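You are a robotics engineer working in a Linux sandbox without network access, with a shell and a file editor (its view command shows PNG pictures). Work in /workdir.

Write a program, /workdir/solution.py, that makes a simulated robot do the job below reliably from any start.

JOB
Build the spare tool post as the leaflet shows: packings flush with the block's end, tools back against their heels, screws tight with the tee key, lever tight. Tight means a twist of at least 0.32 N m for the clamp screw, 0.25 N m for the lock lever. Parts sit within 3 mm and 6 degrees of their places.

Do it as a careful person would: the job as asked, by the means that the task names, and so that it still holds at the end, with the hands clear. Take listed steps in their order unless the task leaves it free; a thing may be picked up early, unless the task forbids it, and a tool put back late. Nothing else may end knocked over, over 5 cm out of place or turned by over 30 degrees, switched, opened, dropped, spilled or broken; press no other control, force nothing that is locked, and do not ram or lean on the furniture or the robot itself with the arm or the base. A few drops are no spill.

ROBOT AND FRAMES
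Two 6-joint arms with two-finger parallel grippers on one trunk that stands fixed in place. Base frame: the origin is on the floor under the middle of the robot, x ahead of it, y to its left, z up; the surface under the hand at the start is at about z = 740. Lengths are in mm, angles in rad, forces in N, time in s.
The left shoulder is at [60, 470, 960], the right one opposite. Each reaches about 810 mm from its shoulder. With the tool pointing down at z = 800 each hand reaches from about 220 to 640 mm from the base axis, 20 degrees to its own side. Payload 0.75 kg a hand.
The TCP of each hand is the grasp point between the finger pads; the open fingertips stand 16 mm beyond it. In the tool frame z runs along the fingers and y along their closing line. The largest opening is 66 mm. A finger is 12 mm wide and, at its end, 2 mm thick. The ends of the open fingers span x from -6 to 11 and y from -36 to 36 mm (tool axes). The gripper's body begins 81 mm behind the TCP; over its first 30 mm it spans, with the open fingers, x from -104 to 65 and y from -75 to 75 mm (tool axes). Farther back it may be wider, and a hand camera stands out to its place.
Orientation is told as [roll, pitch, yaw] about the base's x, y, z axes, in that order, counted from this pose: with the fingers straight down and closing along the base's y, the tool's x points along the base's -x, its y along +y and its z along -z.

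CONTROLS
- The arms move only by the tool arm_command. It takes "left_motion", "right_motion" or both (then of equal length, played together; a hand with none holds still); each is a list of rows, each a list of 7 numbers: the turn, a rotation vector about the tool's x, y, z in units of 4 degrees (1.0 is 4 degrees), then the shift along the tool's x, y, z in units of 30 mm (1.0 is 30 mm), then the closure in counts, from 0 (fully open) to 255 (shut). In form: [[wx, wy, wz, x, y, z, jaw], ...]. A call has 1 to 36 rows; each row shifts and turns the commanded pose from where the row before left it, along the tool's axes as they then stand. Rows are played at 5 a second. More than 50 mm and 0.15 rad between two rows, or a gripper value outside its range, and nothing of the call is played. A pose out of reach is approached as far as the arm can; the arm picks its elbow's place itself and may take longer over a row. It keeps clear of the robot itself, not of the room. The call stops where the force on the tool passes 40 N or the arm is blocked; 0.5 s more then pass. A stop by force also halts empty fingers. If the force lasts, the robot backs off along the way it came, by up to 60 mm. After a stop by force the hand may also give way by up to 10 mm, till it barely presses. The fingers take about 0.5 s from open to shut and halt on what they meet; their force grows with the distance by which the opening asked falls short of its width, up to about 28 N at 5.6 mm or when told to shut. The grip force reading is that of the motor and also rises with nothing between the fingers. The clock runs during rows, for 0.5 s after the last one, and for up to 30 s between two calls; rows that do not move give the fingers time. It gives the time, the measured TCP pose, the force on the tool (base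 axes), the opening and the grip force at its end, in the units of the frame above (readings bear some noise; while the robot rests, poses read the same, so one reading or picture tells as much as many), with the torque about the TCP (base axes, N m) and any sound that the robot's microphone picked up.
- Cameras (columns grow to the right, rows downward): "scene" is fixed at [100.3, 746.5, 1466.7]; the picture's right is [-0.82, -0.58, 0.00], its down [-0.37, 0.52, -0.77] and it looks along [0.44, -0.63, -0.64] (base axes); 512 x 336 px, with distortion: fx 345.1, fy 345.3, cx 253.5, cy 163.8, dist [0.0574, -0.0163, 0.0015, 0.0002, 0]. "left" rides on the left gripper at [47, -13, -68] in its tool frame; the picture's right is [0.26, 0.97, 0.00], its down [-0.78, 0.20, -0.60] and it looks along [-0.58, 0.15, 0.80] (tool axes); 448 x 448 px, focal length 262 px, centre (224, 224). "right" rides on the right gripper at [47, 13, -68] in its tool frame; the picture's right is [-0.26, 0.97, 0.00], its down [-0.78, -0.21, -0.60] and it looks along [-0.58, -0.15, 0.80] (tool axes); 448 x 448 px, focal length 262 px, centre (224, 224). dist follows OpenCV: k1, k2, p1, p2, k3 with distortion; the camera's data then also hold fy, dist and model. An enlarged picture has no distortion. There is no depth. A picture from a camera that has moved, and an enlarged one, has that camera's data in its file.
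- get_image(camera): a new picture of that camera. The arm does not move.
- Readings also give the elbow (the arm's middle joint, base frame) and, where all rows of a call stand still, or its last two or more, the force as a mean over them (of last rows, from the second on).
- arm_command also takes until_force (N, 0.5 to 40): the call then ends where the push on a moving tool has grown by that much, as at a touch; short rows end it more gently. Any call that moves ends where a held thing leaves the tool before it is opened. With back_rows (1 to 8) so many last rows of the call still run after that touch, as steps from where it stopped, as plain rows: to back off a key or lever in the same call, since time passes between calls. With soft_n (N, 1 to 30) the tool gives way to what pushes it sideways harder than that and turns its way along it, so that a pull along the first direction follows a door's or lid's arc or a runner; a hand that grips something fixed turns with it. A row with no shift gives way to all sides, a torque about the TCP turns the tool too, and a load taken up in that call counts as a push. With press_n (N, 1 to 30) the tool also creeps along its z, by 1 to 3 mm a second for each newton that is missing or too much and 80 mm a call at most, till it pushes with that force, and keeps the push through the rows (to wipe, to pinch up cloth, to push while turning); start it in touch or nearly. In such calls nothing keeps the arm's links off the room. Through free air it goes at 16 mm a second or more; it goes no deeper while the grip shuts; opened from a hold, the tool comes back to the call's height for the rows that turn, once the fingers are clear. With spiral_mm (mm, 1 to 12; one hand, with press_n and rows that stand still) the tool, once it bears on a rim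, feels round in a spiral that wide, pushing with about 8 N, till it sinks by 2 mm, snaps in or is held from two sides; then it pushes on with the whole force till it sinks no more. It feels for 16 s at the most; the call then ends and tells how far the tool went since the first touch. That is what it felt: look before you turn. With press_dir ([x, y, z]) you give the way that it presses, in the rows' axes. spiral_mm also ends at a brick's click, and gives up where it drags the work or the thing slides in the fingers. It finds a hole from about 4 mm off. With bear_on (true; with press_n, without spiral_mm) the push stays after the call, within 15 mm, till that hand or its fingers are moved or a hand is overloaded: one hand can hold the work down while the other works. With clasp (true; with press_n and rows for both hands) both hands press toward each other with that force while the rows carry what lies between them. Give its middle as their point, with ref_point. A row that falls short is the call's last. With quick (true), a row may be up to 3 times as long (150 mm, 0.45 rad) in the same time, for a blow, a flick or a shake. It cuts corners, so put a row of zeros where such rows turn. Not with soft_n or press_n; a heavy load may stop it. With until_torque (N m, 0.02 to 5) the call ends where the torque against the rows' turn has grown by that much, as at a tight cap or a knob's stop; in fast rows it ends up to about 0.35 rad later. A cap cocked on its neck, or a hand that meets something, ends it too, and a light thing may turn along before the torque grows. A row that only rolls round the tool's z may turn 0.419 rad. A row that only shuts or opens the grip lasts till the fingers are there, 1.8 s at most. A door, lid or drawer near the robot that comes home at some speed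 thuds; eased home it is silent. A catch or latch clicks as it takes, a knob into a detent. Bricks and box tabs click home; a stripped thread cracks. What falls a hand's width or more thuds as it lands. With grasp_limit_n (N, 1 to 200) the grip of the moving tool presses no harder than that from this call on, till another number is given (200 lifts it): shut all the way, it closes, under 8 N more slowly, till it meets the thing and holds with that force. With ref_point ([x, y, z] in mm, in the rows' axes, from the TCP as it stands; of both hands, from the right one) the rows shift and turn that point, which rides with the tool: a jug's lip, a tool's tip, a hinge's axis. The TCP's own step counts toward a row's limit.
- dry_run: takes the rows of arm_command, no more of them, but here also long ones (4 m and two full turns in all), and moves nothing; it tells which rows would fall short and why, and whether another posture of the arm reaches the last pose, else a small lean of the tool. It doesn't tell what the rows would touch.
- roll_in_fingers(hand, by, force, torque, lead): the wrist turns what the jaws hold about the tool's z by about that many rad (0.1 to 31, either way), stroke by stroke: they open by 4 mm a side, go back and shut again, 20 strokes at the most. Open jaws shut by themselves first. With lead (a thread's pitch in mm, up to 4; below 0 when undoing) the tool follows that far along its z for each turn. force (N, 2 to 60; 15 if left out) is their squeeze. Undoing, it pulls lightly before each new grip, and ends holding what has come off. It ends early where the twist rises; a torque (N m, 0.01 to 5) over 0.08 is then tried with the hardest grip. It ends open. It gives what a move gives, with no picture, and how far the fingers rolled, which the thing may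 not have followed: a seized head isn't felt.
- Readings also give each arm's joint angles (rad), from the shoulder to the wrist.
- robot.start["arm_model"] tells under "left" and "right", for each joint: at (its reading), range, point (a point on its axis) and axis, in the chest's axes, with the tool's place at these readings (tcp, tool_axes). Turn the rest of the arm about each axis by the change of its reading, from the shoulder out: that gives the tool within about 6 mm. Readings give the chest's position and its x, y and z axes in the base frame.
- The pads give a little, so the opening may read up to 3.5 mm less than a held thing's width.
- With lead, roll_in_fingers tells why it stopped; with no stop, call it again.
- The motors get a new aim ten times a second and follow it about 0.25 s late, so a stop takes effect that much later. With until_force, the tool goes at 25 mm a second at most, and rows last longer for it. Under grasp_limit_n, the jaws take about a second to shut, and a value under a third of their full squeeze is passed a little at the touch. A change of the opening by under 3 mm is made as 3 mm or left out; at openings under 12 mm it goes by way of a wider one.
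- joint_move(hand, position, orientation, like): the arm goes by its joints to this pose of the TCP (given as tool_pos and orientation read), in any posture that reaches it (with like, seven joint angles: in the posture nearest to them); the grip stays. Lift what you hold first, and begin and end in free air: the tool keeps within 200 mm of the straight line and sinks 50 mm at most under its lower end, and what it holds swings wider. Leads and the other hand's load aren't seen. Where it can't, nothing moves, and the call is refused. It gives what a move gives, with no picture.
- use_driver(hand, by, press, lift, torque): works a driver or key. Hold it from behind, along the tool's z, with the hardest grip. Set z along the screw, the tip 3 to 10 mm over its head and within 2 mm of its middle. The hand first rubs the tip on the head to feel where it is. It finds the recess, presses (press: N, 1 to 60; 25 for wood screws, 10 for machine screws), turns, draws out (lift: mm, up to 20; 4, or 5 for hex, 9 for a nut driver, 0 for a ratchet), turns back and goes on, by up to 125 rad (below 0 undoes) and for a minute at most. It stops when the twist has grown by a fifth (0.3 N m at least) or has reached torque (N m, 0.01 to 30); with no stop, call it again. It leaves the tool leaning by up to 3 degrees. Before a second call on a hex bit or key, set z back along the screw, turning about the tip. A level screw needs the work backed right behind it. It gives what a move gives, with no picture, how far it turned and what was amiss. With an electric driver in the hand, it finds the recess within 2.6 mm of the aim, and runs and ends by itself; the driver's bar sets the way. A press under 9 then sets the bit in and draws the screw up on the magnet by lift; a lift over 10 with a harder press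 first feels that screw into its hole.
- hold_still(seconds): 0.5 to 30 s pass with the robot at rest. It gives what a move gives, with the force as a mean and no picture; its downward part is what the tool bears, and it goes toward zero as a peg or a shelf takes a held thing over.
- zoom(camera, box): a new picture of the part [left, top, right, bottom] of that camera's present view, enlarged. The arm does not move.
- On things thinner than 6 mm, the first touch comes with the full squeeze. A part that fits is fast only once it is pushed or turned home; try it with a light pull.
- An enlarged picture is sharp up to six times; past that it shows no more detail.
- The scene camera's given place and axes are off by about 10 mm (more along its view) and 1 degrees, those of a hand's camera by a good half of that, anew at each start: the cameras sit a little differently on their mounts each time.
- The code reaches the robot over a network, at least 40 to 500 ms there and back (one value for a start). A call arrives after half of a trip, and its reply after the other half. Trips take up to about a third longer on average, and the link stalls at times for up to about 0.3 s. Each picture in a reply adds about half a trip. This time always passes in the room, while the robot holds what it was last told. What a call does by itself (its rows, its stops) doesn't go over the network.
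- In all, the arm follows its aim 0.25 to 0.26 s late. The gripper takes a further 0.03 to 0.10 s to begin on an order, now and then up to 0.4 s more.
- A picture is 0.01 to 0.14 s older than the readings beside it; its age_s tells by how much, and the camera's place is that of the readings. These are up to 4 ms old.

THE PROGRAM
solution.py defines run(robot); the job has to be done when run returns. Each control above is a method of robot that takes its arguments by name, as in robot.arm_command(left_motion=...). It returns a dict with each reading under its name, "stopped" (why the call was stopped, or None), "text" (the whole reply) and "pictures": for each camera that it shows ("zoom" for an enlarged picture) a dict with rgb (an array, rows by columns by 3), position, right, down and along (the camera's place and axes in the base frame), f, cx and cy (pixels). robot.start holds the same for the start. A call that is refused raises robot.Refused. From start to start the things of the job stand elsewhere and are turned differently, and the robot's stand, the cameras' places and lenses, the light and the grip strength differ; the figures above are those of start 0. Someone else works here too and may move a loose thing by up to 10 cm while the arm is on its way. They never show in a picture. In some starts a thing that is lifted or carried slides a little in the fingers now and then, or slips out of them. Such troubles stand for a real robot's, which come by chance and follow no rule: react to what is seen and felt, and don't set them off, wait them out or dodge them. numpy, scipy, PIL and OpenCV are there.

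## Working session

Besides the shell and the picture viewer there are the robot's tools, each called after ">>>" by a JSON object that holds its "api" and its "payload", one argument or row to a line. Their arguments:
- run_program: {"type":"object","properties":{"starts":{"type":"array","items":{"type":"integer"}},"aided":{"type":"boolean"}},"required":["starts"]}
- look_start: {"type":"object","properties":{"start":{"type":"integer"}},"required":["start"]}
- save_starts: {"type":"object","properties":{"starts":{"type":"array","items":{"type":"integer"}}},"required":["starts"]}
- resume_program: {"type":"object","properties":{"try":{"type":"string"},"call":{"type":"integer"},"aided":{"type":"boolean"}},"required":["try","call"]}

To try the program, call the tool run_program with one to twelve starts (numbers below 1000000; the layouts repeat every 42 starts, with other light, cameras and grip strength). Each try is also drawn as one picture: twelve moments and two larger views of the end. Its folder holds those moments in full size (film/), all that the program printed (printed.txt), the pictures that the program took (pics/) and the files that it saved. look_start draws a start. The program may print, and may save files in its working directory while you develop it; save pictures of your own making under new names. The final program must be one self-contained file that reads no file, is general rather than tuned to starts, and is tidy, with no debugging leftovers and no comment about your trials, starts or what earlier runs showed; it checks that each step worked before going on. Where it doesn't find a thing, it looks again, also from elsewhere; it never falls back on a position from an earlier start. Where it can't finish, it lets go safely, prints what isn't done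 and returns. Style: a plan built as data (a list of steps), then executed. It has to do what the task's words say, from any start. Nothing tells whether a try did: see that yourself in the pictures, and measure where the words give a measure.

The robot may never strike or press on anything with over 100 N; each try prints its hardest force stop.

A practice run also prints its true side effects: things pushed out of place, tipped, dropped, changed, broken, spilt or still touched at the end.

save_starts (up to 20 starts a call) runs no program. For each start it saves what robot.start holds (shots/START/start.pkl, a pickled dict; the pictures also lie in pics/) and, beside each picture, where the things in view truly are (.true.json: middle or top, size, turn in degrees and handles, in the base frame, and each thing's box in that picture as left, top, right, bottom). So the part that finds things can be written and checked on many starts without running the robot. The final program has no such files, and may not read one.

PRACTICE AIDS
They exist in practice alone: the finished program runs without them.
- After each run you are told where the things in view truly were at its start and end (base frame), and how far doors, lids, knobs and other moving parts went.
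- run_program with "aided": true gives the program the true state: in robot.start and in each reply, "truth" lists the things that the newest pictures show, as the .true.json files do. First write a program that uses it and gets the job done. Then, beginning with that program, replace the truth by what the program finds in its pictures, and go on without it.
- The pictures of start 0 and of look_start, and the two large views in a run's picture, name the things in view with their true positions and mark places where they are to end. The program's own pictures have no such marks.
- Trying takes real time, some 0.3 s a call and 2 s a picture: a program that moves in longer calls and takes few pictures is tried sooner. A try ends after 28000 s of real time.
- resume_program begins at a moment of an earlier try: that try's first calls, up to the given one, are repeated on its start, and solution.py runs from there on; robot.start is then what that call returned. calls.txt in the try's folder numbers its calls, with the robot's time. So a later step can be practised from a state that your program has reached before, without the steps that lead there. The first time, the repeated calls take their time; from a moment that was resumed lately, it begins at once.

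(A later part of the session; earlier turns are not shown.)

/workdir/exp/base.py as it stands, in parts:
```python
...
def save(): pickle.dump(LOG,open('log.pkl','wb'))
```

View /workdir/runs/080_start290/film.png

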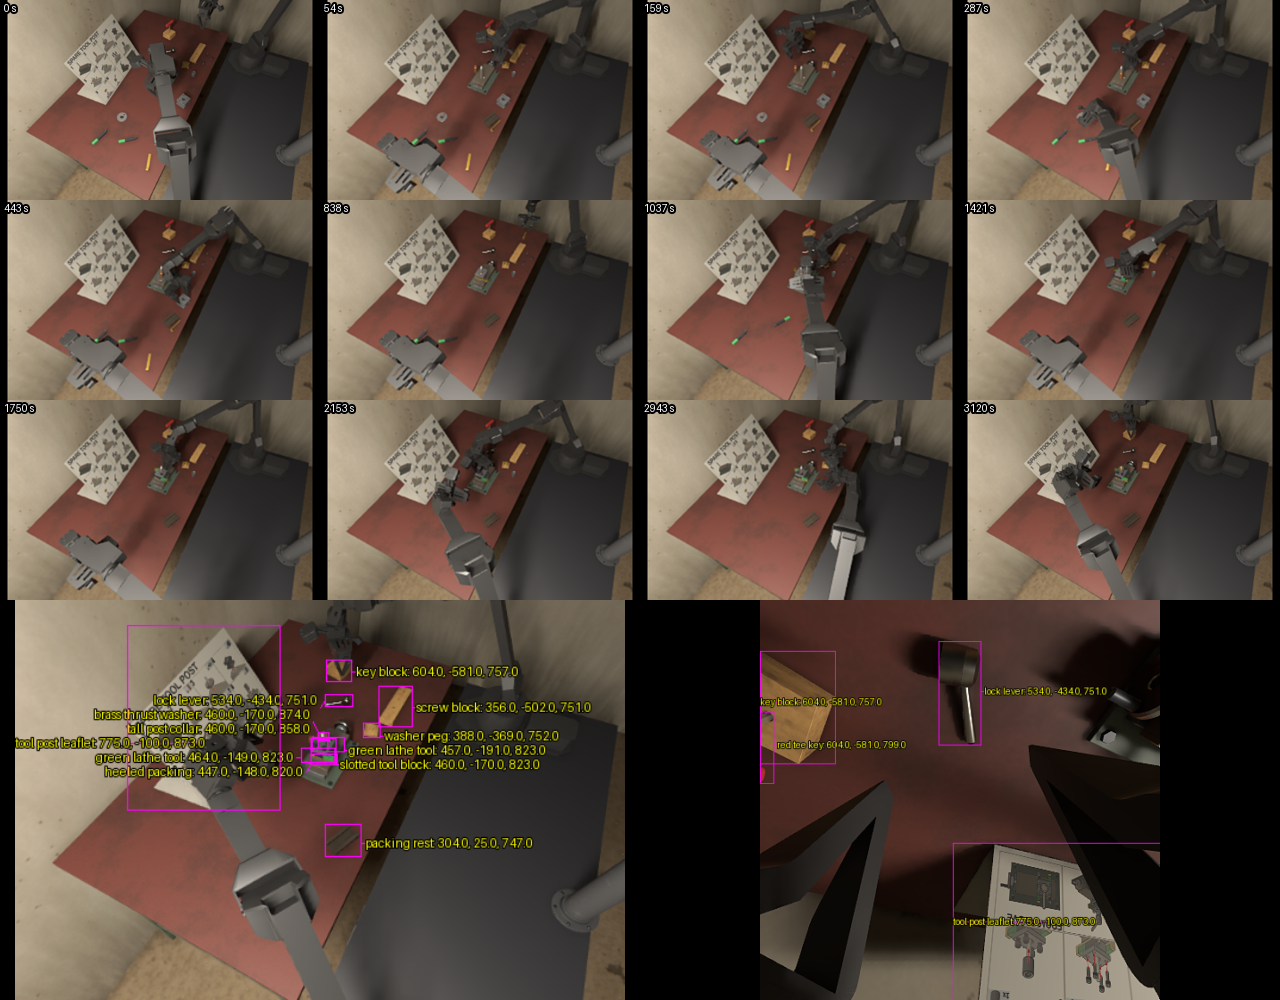

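```bash
cd /workdir; grep -n "cache" solution.py; grep -n -A45 "^def tighten_screw\|^def tighten(" solution.py | head -120; grep -n "not where it was\|not seen in the fingers\|is not in the fingers" solution.py; awk '$2>2690 && $2<2830' runs/080_start268/calls.txt | tr '\n' ';' | cut -c1-2500
```

```text
202:    @functools.cached_property
207:    @functools.cached_property
211:    @functools.cached_property
215:    @functools.cached_property
219:    @functools.cached_property
350:    @functools.cached_property
382:    @functools.cached_property
606:@functools.lru_cache(None)
615:@functools.lru_cache(None)
749:@functools.lru_cache(None)
754:@functools.lru_cache(None)
1458:@functools.lru_cache(None)
2381:def tighten(cell, number):
2382-    """Turns a screw with the key, which is set in anew after each stroke, until the twist is there."""
2383-    block, head = cell.block, SCREW_HOLES[number] + HEAD_TOP
2384-
2385-    def aim():
2386-        gauge(cell, arm, key, block)
2387-        return block.pose @ place
2388-
2389-    def yaw_of(T):
2390-        return heading((inv(block.pose) @ T)[:3, 0])
2391-
2392-    for _ in range(8):
2393-        if number not in cell.sockets:
2394-            find_socket(cell, number)
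2395-        arm = key_in_hand(cell, turning_costs(cell))
2396-        key = arm.held
2397-        low, high = swing(arm, apply(block.pose, head), inv(key.in_hand)) - heading(block.pose[:3, 0])
2398-        if high - low < 67 * DEG and length(gap(inv(key.in_hand), grasps('key')[0][arm.grasp])[:3]) > 2.5 * DEG:
2399-            stow_key(cell)
2400-            continue
2401-        high = min(high, (low + high) / 2 + 55 * DEG)
2402-        place = at(*head) @ rz(high - (high - cell.sockets.pop(number)) % (60 * DEG))
2403-        cell.travel(arm, at(z=10) @ block.pose @ place @ inv(key.in_hand))
2404-        T = sink(cell, arm, aim, 1.2 * SEARCH[:13], (0, 7, -7, 15), 2.8)
2405-        if T is None:
2406-            continue
2407-        span = wrap(yaw_of(T) - low - np.pi / 2) + np.pi / 2
2408-        cell.make_room(arm, [arm.joints(T @ rz(-a) @ inv(key.in_hand)) for a in np.linspace(0, span, 8)])
2409-        effort = wrench(arm, at(z=-7) @ T, span)
2410-        eased = T @ rz(heading((inv(T) @ arm.pose @ key.in_hand)[:3, 0]) + 8 * DEG * min(effort, 1))
2411-        draw_out(arm, eased, BACKLASH)
2412-        if effort >= (1 if high - low > 84 * DEG else 0.58):
2413-            return
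2414-        if effort > 0.3:
2415-            cell.sockets[number] = yaw_of(eased) + BACKLASH
2416-    raise Trouble('the screw does not get tight')
2417-
2418-
2419-def look_past_key(cell, arm, stand, home):
2420-    """Measures the key's block with the camera of the hand that holds the key, from near the key's place."""
2421-    key, points = arm.held, cell.obstacles()
2422-    rim = apply(stand.pose, stand.shape.edges(300 * Z, 8)[0])
2423-    shifts = [at(*far * way + up * Z) for far in (40, 70, 100) for way in circle(12) for up in (45, 80, 130)]
2424-    worth = [(arm.sight(T, rim).mean() - length(shift[:3, 3]) / 500, T) for shift in shifts
2425-             if arm.leeway(T := shift @ home @ inv(key.in_hand)) > 0.03 and arm.clearance(T, arm.opening, points) > 9]
2426-    cell.travel(arm, max(worth, key=lambda option: option[0])[1])
1003:            raise Slip(f'the {lost.kind} is not in the fingers')
1640:        raise Trouble(f'the {thing.kind} is not where it was')
1700:        raise Trouble(f'the {thing.kind} is not seen in the fingers')
2431:        raise Trouble('the block of the key is not where it was')
1040 2692.2 s arm_command;1041 2692.5 s zoom;1042 2696.4 s arm_command;1043 2696.8 s zoom;1044 2700.9 s arm_command;1045 2701.3 s zoom;1046 2708.3 s arm_command;1047 2708.6 s zoom;1048 2711.1 s arm_command;1049 2713.8 s arm_command;1050 2715.7 s arm_command;1051 2717.6 s arm_command;1052 2719.4 s arm_command;1053 2720.9 s arm_command;1054 2723.8 s arm_command;1055 2728.6 s arm_command;1056 2735.5 s arm_command;1057 2739.1 s arm_command;1058 2739.5 s zoom;1059 2740.1 s zoom;1060 2742.6 s arm_command;1061 2744.4 s arm_command;1062 2746.4 s arm_command;1063 2748.3 s arm_command;1064 2750.1 s arm_command;1065 2753.4 s arm_command;1066 2756.1 s arm_command;1067 2758.8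 s arm_command;1068 2761.9 s arm_command;1069 2767.0 s arm_command;1070 2767.4 s zoom;1071 2767.9 s zoom;1072 2770.7 s arm_command;1073 2772.6 s arm_command;1074 2774.4 s arm_command;1075 2776.3 s arm_command;1076 2778.2 s arm_command;1077 2780.1 s arm_command;1078 2783.4 s arm_command;1079 2786.1 s arm_command;1080 2788.8 s arm_command;1081 2791.7 s arm_command;1082 2796.8 s arm_command;1083 2797.2 s zoom;1084 2797.8 s zoom;1085 2800.4 s arm_command;1086 2802.3 s arm_command;1087 2804.2 s arm_command;1088 2806.1 s arm_command;1089 2808.0 s arm_command;1090 2809.9 s arm_command;1091 2813.2 s arm_command;1092 2815.9 s arm_command;1093 2818.8 s arm_command;1094 2821.6 s arm_command;1095 2826.8 s arm_command;1096 2827.2 s zoom;1097 2827.8 s zoom;
```

```bash
cd /workdir; sed -n 2600,2727p solution.py; ls runs/080_start268/pics | grep png | tail -75 | tr '\n' ' '; ls runs/080_start268/film
```

```text
        depths = np.linspace(LEAD_IN, SCREW_TRAVEL, 5)
        examine(cell, cell.fitted['screw', number], cell.block, [cell.block.pose @ at(*hole - d * Z) for d in depths])
    else:
        start_thread(cell, 'screw', number, cell.block, hole, LEAD_IN)
    run_down(cell, cell.fitted['screw', number], hole)


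def put_on_lever(cell):
    if ('lever', 0) in cell.fitted:
        heights = np.linspace(STUD_TOP - LEVER_LEAD_IN, LEVER_SEAT, 3)
        guesses = [cell.slide.pose @ at(z=height) @ turn for height in heights for turn in turns(18)]
        examine(cell, cell.fitted['lever', 0], cell.slide, guesses)
    else:
        start_thread(cell, 'lever', 0, cell.slide, STUD_TOP * Z, LEVER_LEAD_IN, rub=1.3)
    run_lever_down(cell, cell.fitted['lever', 0])


def tighten_lever(cell):
    put_on_lever(cell)
    if not any(pull_lever(cell, cell.fitted['lever', 0]) for _ in range(12)):
        raise Trouble('the lever does not get tight')


def clear_hands(cell):
    for arm in cell.arms:
        cell.travel(arm, cell.home(arm))


ENTRIES = {('packing', 0): (0, 0, 4), ('packing', 1): (17, 17, 3), ('tool', 0): (2.8, -0.4, 2.3), ('tool', 1): (2.8, 0.3, 2.3)}
PLAN = [
    ('calibrate the arms on the slide', calibrate),
    ('find the parts', Cell.survey),
    ('bring the parts within reach', bring_within_reach),
    ('put the sleeve on', put_on_stud, 'sleeve', 0, [STUD_TOP + 3]),
    ('put the ring on', put_on_stud, 'ring', 0, [STUD_TOP + 4, 51]),
    ('put the block on', put_on_stud, 'block', 8, [96, 44]),
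    *[(f'put {kind} {slot + 1} in', put_in_slot, kind, slot) for kind, slot in ENTRIES],
    *[(f'run screw {number + 1} down', put_in_screw, number) for number in range(4)],
    *[(f'check slot {slot + 1}', set_right, slot, 1.6) for slot in (0, 1)],
    *[(f'look at the socket of screw {number + 1}', find_socket, number) for number in range(4)],
    *[(f'tighten screw {number + 1}', tighten, number) for number in range(4)],
    ('put the key back', stow_key),
    ('square the block', square_block),
    ('put the collar on', put_on_stud, 'collar', 50.3, [STUD_TOP - 47]),
    ('put the washer on', put_on_stud, 'washer', 78.6, [STUD_TOP - 75]),
    ('run the lever down', put_on_lever),
    ('tighten the lever', tighten_lever),
    ('take the hands away', clear_hands),
]
ATTEMPTS = 6


def back_out(cell, arm):
    """Frees a hand, and what it holds, from whatever they are close to."""
    arm.rows = []
    if not arm.held:
        arm.grip(arm.opening + 6 * (arm.jaw > 250 and arm.opening > 2))
    if arm.clearance(arm.pose, arm.opening, cell.obstacles()) < 8:
        way_out = at(z=LOOK) @ arm.pose if arm.way_out is None else arm.way_out
        arm.glide(way_out if arm.held else arm.pose @ at(z=-LOOK), step=6, free=False)


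def lay_down(cell, arm):
    """Lays the held thing on the table: as it is meant to rest if the grasp allows that, else as it is held."""
    thing, points = arm.held, cell.obstacles()
    as_held = resting(thing.kind, pose(arm.pose @ thing.in_hand))
    for places in ([T @ turn for T in resting_poses(cell, thing) for turn in SYMMETRIES.get(thing.kind, turns(1))],
                   [at(*spot) @ turn @ as_held for spot in free_spots(cell, thing) for turn in turns(12)]):
        tools = np.array(places) @ inv(thing.in_hand)
        costs = strain(arm, [tools, at(z=30) @ tools])
        for T in tools[costs.argsort()[:min(100, (costs < np.inf).sum())]]:
            if room(gripper_shape(round(arm.width + SPARE)), T, points) > 0.5:
                cell.travel(arm, at(z=30) @ T)
                arm.glide(T, step=6, free=False)
                return let_go(arm)
    raise Trouble(f'there is no place to lay the {thing.kind} down')


def recover(cell, keep_key):
    """Brings both arms back to where any step can begin."""
    for arm in cell.arms:
        if arm.held and arm.held.mounted or arm.held and arm.held is arm.twin.held:
            let_go(arm)
        back_out(cell, arm)
    for arm in cell.arms:
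        if arm.held and arm.held.kind != 'key':
            lay_down(cell, arm)
        elif arm.held and not keep_key:
            stow_key(cell)
    for arm in cell.arms:
        if not arm.held:
            cell.travel(arm, cell.home(arm))


def attempt(action, *arguments):
    """Tells whether an action went through; prints the reason if not."""
    try:
        action(*arguments)
        return True
    except Exception as trouble:
        print(f'    {trouble}')
        return False


def release(cell):
    for arm in cell.arms:
        if arm.held:
            arm.rows = []
            let_go(arm)


def execute(cell, plan):
    for number, (name, action, *arguments) in enumerate(plan):
        print(f"{cell.arms[0].reply['clock']:.0f} s: {name}")
        for tries_left in reversed(range(ATTEMPTS)):
            if attempt(action, cell, *arguments):
                break
            if not any(attempt(recover, cell, tries_left > 0) for _ in range(3)):
                attempt(release, cell)
                attempt(recover, cell, False)
        else:
            print('Not done:', '; '.join(step[0] for step in plan[number:]))
            return
    print('The tool post is built.')


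def run(robot):
    execute(Cell(robot), PLAN)
518_zoom.png 520_zoom.png 522_zoom.png 534_zoom.png 535_zoom.png 540_zoom.png 541_zoom.png 557_zoom.png 558_zoom.png 567_zoom.png 568_zoom.png 570_zoom.png 572_zoom.png 575_zoom.png 587_zoom.png 588_zoom.png 592_zoom.png 593_zoom.png 603_zoom.png 604_zoom.png 608_zoom.png 609_zoom.png 641_zoom.png 642_zoom.png 660_zoom.png 661_zoom.png 675_zoom.png 676_zoom.png 678_zoom.png 680_zoom.png 682_zoom.png 698_zoom.png 699_zoom.png 706_zoom.png 707_zoom.png 714_zoom.png 715_zoom.png 719_zoom.png 720_zoom.png 769_zoom.png 770_zoom.png 797_zoom.png 798_zoom.png 822_zoom.png 823_zoom.png 825_zoom.png 827_zoom.png 829_zoom.png 836_zoom.png 844_zoom.png 846_zoom.png 848_zoom.png 859_zoom.png 860_zoom.png 870_zoom.png 871_zoom.png 876_zoom.png 877_zoom.png 912_zoom.png 913_zoom.png 927_zoom.png 928_zoom.png 942_zoom.png 943_zoom.png 945_zoom.png 947_zoom.png 949_zoom.png 960_zoom.png 961_zoom.png 968_zoom.png 969_zoom.png 978_zoom.png 979_zoom.png 984_zoom.png 985_zoom.png 00_0s.png
01_81s.png
02_188s.png
03_399s.png
04_763s.png
05_1046s.png
06_1589s.png
07_2169s.png
08_2819s.png
09_3293s.png
10_3849s.png
11_4326s.png
```

```bash
cd /workdir; python3 - <<'E'
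from PIL import Image, ImageDraw
import glob,os,re
calls={int(l.split()[0]):l.split()[1] for l in open('runs/080_start268/calls.txt') if l[0].isdigit()}
fs=sorted((int(os.path.basename(f).split('_')[0]),f) for f in glob.glob('runs/080_start268/pics/*.png'))
fs=[x for x in fs if x[0]>=1040]
print(len(fs),[(n,calls.get(n)) for n,_ in fs])
fs=fs[::max(1,len(fs)//48+ (len(fs)%48>0))][:48]
W=Image.new('RGB',(8*200,6*200))
for i,(n,f) in enumerate(fs):
    im=Image.open(f).convert('RGB').resize((200,200)); ImageDraw.Draw(im).text((2,2),f"{n} {calls.get(n)}",fill='yellow'); W.paste(im,(i%8*200,i//8*200))
W.save('m268.png')
E
sed -n 600,622p solution.py; sed -n 745,760p solution.py; sed -n 1625,1705p solution.py
```

```text
119 [(1044, '2700.9'), (1045, '2701.3'), (1061, '2744.4'), (1062, '2746.4'), (1066, '2756.1'), (1067, '2758.8'), (1070, '2767.4'), (1085, '2800.4'), (1086, '2802.3'), (1088, '2806.1'), (1097, '2827.8'), (1098, '2830.1'), (1102, '2837.7'), (1103, '2839.6'), (1107, '2851.1'), (1109, '2856.7'), (1111, '2859.6'), (1113, '2863.5'), (1115, '2867.3'), (1117, '2872.1'), (1119, '2877.5'), (1130, '2901.8'), (1131, '2904.5'), (1142, '2929.3'), (1143, '2931.2'), (1155, '2962.0'), (1156, '2965.3'), (1169, '2997.8'), (1170, '3001.5'), (1182, '3030.0'), (1183, '3037.6'), (1195, '3069.0'), (1196, '3070.6'), (1221, '3130.5'), (1222, '3132.4'), (1245, '3194.6'), (1247, '3199.2'), (1249, '3203.0'), (1252, '3211.3'), (1253, '3215.4'), (1255, '3223.6'), (1256, '3228.7'), (1258, '3229.7'), (1266, '3250.4'), (1267, '3254.5'), (1269, '3263.7'), (1279, '3285.0'), (1280, '3289.2'), (1293, '3324.2'), (1294, '3328.3'), (1306, '3359.3'), (1307, '3363.3'), (1319, '3393.8'), (1320, '3397.9'), (1332, '3427.8'), (1333, '3431.7'), (1345, '3462.0'), (1346, '3466.0'), (1359, '3500.9'), (1360,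 '3506.0'), (1372, '3535.2'), (1373, '3540.1'), (1385, '3575.5'), (1386, '3578.5'), (1398, '3605.7'), (1399, '3608.3'), (1411, '3635.8'), (1412, '3638.5'), (1425, '3669.4'), (1426, '3671.3'), (1438, '3698.3'), (1439, '3700.4'), (1457, '3738.1'), (1461, '3752.4'), (1462, '3755.1'), (1474, '3783.1'), (1475, '3785.0'), (1487, '3813.9'), (1488, '3815.8'), (1501, '3854.0'), (1502, '3854.4'), (1542, '3945.5'), (1546, '3953.8'), (1547, '3955.7'), (1559, '3983.8'), (1560, '3985.7'), (1572, '4013.6'), (1573, '4015.4'), (1581, '4036.0'), (1582, '4037.9'), (1594, '4066.2'), (1595, '4069.3'), (1607, '4111.7'), (1608, '4112.8'), (1620, '4158.4'), (1621, '4158.9'), (1633, '4211.9'), (1634, '4217.3'), (1645, '4265.7'), (1646, '4266.1'), (1658, '4314.5'), (1659, '4322.7'), (1670, None), (1671, None), (1685, None), (1690, None), (1691, None), (1696, None), (1700, None), (1701, None), (1704, None), (1706, None), (1710, None), (1715, None), (1717, None), (1721, None), (1726, None), (1729, None), (1733, None)]


def both_fingers(corners, opening):
    return [(np.array(corners) + opening / 2 * Y) * [1, side, 1] for side in (-1, 1)]


@functools.lru_cache(None)
def finger_shape(opening):
    s = Shape()
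    for piece in FINGER:
        for corners in both_fingers(piece, opening):
            s.hull(corners)
    return s


@functools.lru_cache(None)
def gripper_shape(opening):
    s = Shape()
    s.solids += finger_shape(opening).solids
    for low, high in BODY:
        s.box(low, high)
    return s

def is_round(kind):
    return kind in ('sleeve', 'collar', 'washer', 'screw')


@functools.lru_cache(None)
def main_paint(kind):
    return PAINTS[np.bincount(stencil(kind, 0)[2]).argmax()]


@functools.lru_cache(None)
def stencil(kind, lie):
    """Points on top of a lying thing, which count for it, and points just round it, which count against it."""
    points, paints = SHAPES[kind].skin
    points = apply(LIES[kind][lie], points)
    layers = abs(points[:, 2:] - LAYERS).argmin(1)
    order = [k for k in np.argsort(-points[:, 2]) if abs(points[k, 2] - LAYERS[layers[k]]) < 7]
    raise Trouble(f'there is no way to take the {thing.kind} to its place')


# ---------------------------------------------------------------- taking, gauging and putting

def close_on(cell, arm, thing, T, g, skew=0.0):
    """Shuts the fingers on a thing that is at T, with its grasp g."""
    G, width = (column[g] for column in grasps(thing.kind)[:2])
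    opening = opening_for(width, skew)
    cell.travel(arm, skewed(T @ G, skew) @ at(z=-LOOK), max(WIDE, opening), thing is not arm.twin.held)
    view = cell.aimed(cell.view(arm, apply(T, thing.shape.corners), 1.4), thing)
    fits = [refine(thing.shape, start, belief((0.7, 0.7, 3), (2, 2, 1)), [view], pivot=apply(start, thing.shape.middle))
            for start in (T, view.slid(thing.shape, T, 4 * view.scale(T[:3, 3]), level=True))]
    fit = max(fits, key=lambda f: f.score + view.overlap(thing.shape, f.pose))
    if fit.score < 0.3:
        raise Trouble(f'the {thing.kind} is not where it was')
    thing.pose, tool = fit.pose, skewed(fit.pose @ G, skew)
    arm.grip(opening)
    for back in (7, 0):
        arm.glide(tool @ at(z=-back), step=8)
        arm.settle(tool @ at(z=-back), sideways=1.2, height=1.0)
    arm.grip(0, grasp_limit_n=200)
    if skew:
        arm.grip(0)
    arm.held, arm.grasp, arm.width, thing.in_hand = thing, g, width, inv(G)
    arm.check_hold()


def draw_near(cell, arm, distance):
    """Drags the held thing over the table, so much nearer to the shoulder."""
    points, toward = cell.obstacles(), arm.azimuth(arm.pose[:3, 3]) + np.pi
    ends = [at(*apply(rz(toward + aside), distance / np.cos(aside) * X)) @ arm.pose
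            for aside in np.array([0, 25, -25, 50, -50]) * DEG]
    end = max(ends, key=lambda end: min(2, *[arm.clearance(at(z=4) @ T, arm.opening, points) for T in between(arm.pose, end)]))
    arm.glide(end, step=6, free=False)


def take(cell, stance, a, g):
    """Lifts a thing out of its stance, and off the stud if it is on it."""
    arm, thing = cell.arms[a], stance.thing
    close_on(cell, arm, thing, stance.choice(a, g), g, stance.skew)
    if cell.on_stud(thing):
        arm.glide(levelled(thing.pose) @ inv(thing.in_hand), free=False)
    elif distance := overreach(arm, thing.kind, arm.pose):
        draw_near(cell, arm, distance)
    threaded = cell.slide.pose[2, 3] + STUD_TOP - apply(thing.pose, thing.shape.corners)[:, 2].min()
    arm.way_out = at(z=max(45, cell.on_stud(thing) * (threaded + 10))) @ arm.pose
    arm.glide(arm.way_out, step=8, free=False)
    arm.check_hold()
    return arm


def let_go(arm, back=LOOK):
    if arm.held is not arm.twin.held:
        arm.held.pose = arm.pose @ arm.held.in_hand
    arm.held = None
    T = arm.pose
    arm.queue(arm.aim(arm.q, 0))
    arm.grip(opening_for(arm.width))
    arm.glide(T @ at(z=-back), step=8, free=False)


def find_in_hand(arm, views):
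    """Measures how the held thing sits between the fingers, where it may have turned or slid."""
    thing, best = arm.held, None
    arm.check_hold()
    for turn, slide in ((at(), 0), (at(), 5), (ry(0.2), 0), (ry(-0.2), 0), (at(), 10), (ry(0.4), 0), (ry(-0.4), 0),
                        (rz(0.2), 0), (rz(-0.2), 0)):
        start = at(z=-slide) @ arm.pose @ about(TIP, turn) @ thing.in_hand
        prior = belief((2, 6, 2), (3, 1.5, 3), arm.pose)
        fit = refine(thing.shape, start, prior, views, (10, 7, 5, 3, 2, 1.3, 1), apply(arm.pose, TIP))
        best = fit if best is None or fit.score > best.score + 0.08 else best
        if best.score > 0.6:
            break
    if best.score < 0.34:
        raise Trouble(f'the {thing.kind} is not seen in the fingers')
    thing.pose, thing.in_hand = best.pose, inv(arm.pose) @ best.pose


def set_down(cell, arm, T):
    thing = arm.held
```

View /workdir/m268.png

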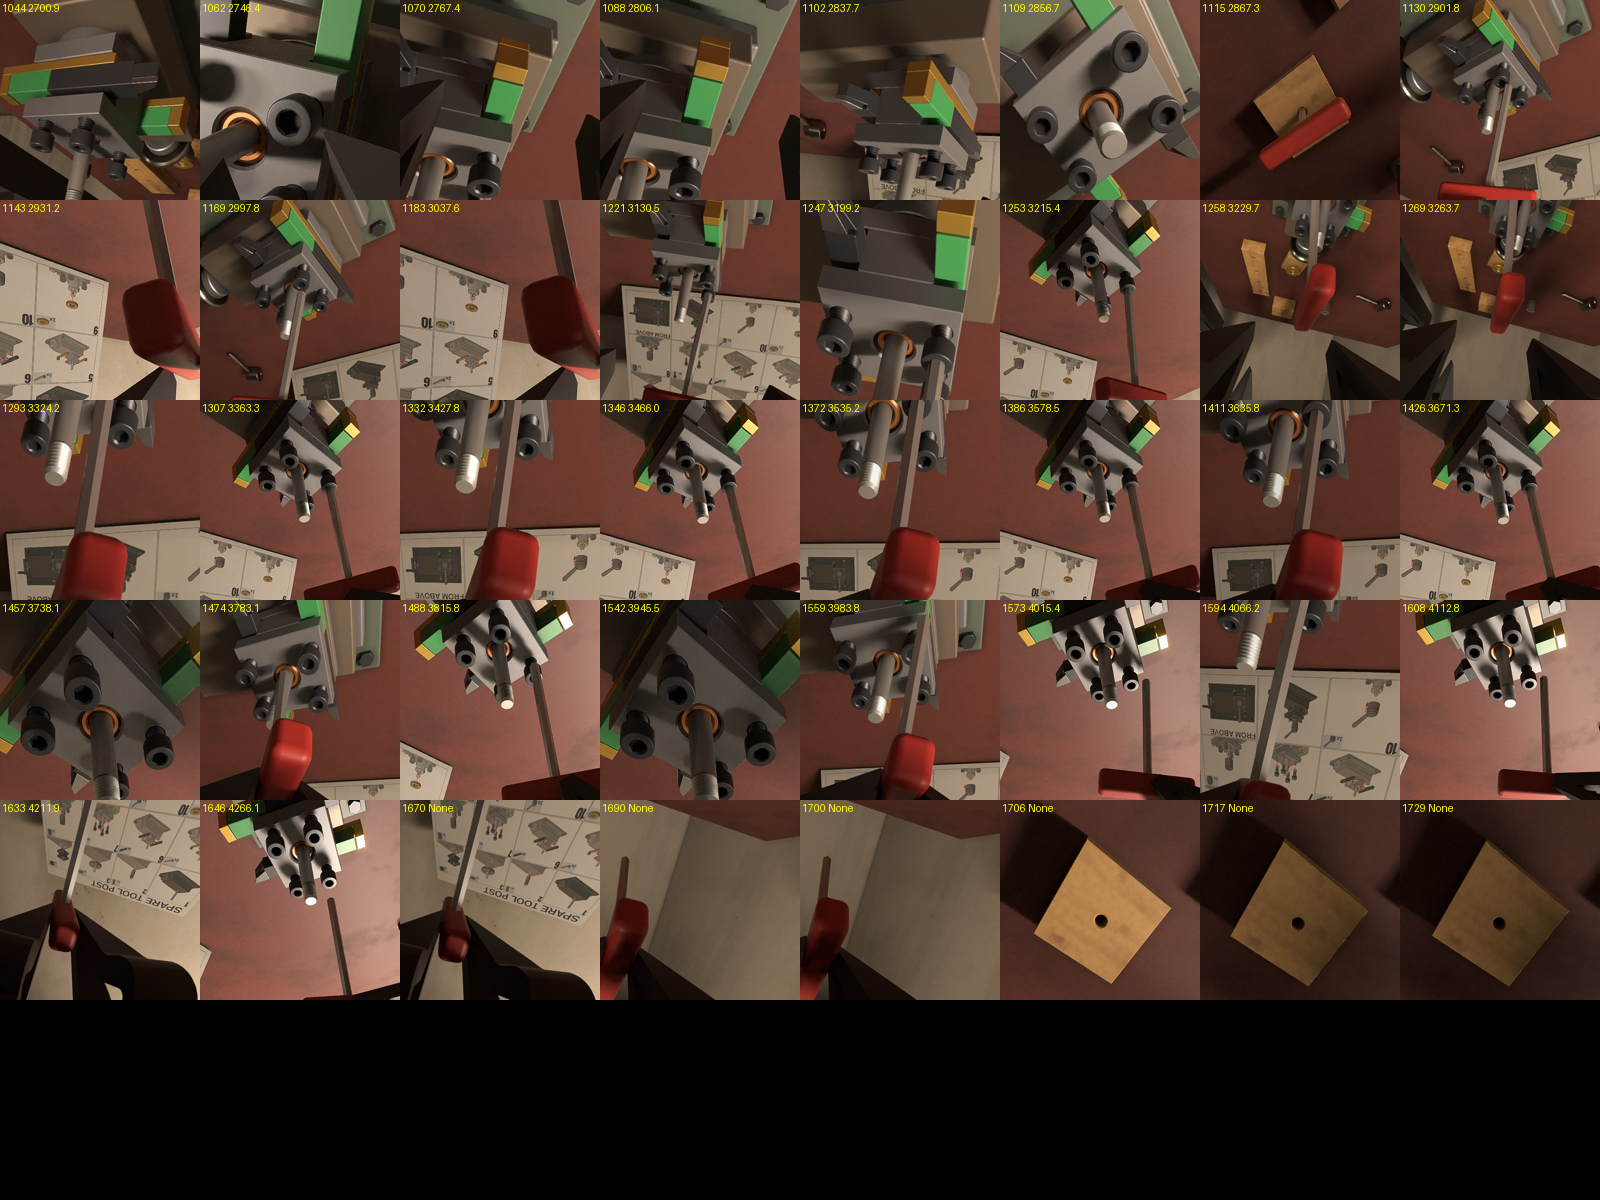

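```bash
cd /workdir; cmp solution.py runs/080_start253/solution.py && echo "identical to the tested program"; python3 -c "import solution; print(callable(solution.run), len(solution.PLAN), 'steps')"; grep -n -E "[^_a-z]open\(|pickle|truth|imwrite|np\.(save|load)|aided|TODO" solution.py; grep -E "^(import|from) " solution.py; for d in runs/080_*; do echo "$d: $(grep -c 'not in the fingers' $d/printed.txt) | $(tail -1 $d/printed.txt | cut -c1-50)"; done
```

```text
identical to the tested program
True 31 steps
import contextlib
import functools
import itertools
from dataclasses import dataclass, field
import cv2
import numpy as np
from scipy.optimize import least_squares
from scipy.spatial import ConvexHull, KDTree
from scipy.spatial.transform import Rotation
runs/080_start253: 1 | The tool post is built.
runs/080_start254: 0 | The tool post is built.
runs/080_start256: 0 | The tool post is built.
runs/080_start259: 0 | The tool post is built.
runs/080_start262: 0 | The tool post is built.
runs/080_start264: 1 | The tool post is built.
runs/080_start266: 2 | The tool post is built.
runs/080_start268: 1 | Not done: tighten screw 1; tighten screw 2; tighte
runs/080_start270: 4 | The tool post is built.
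runs/080_start290: 3 | 3111 s: run the lever down
```

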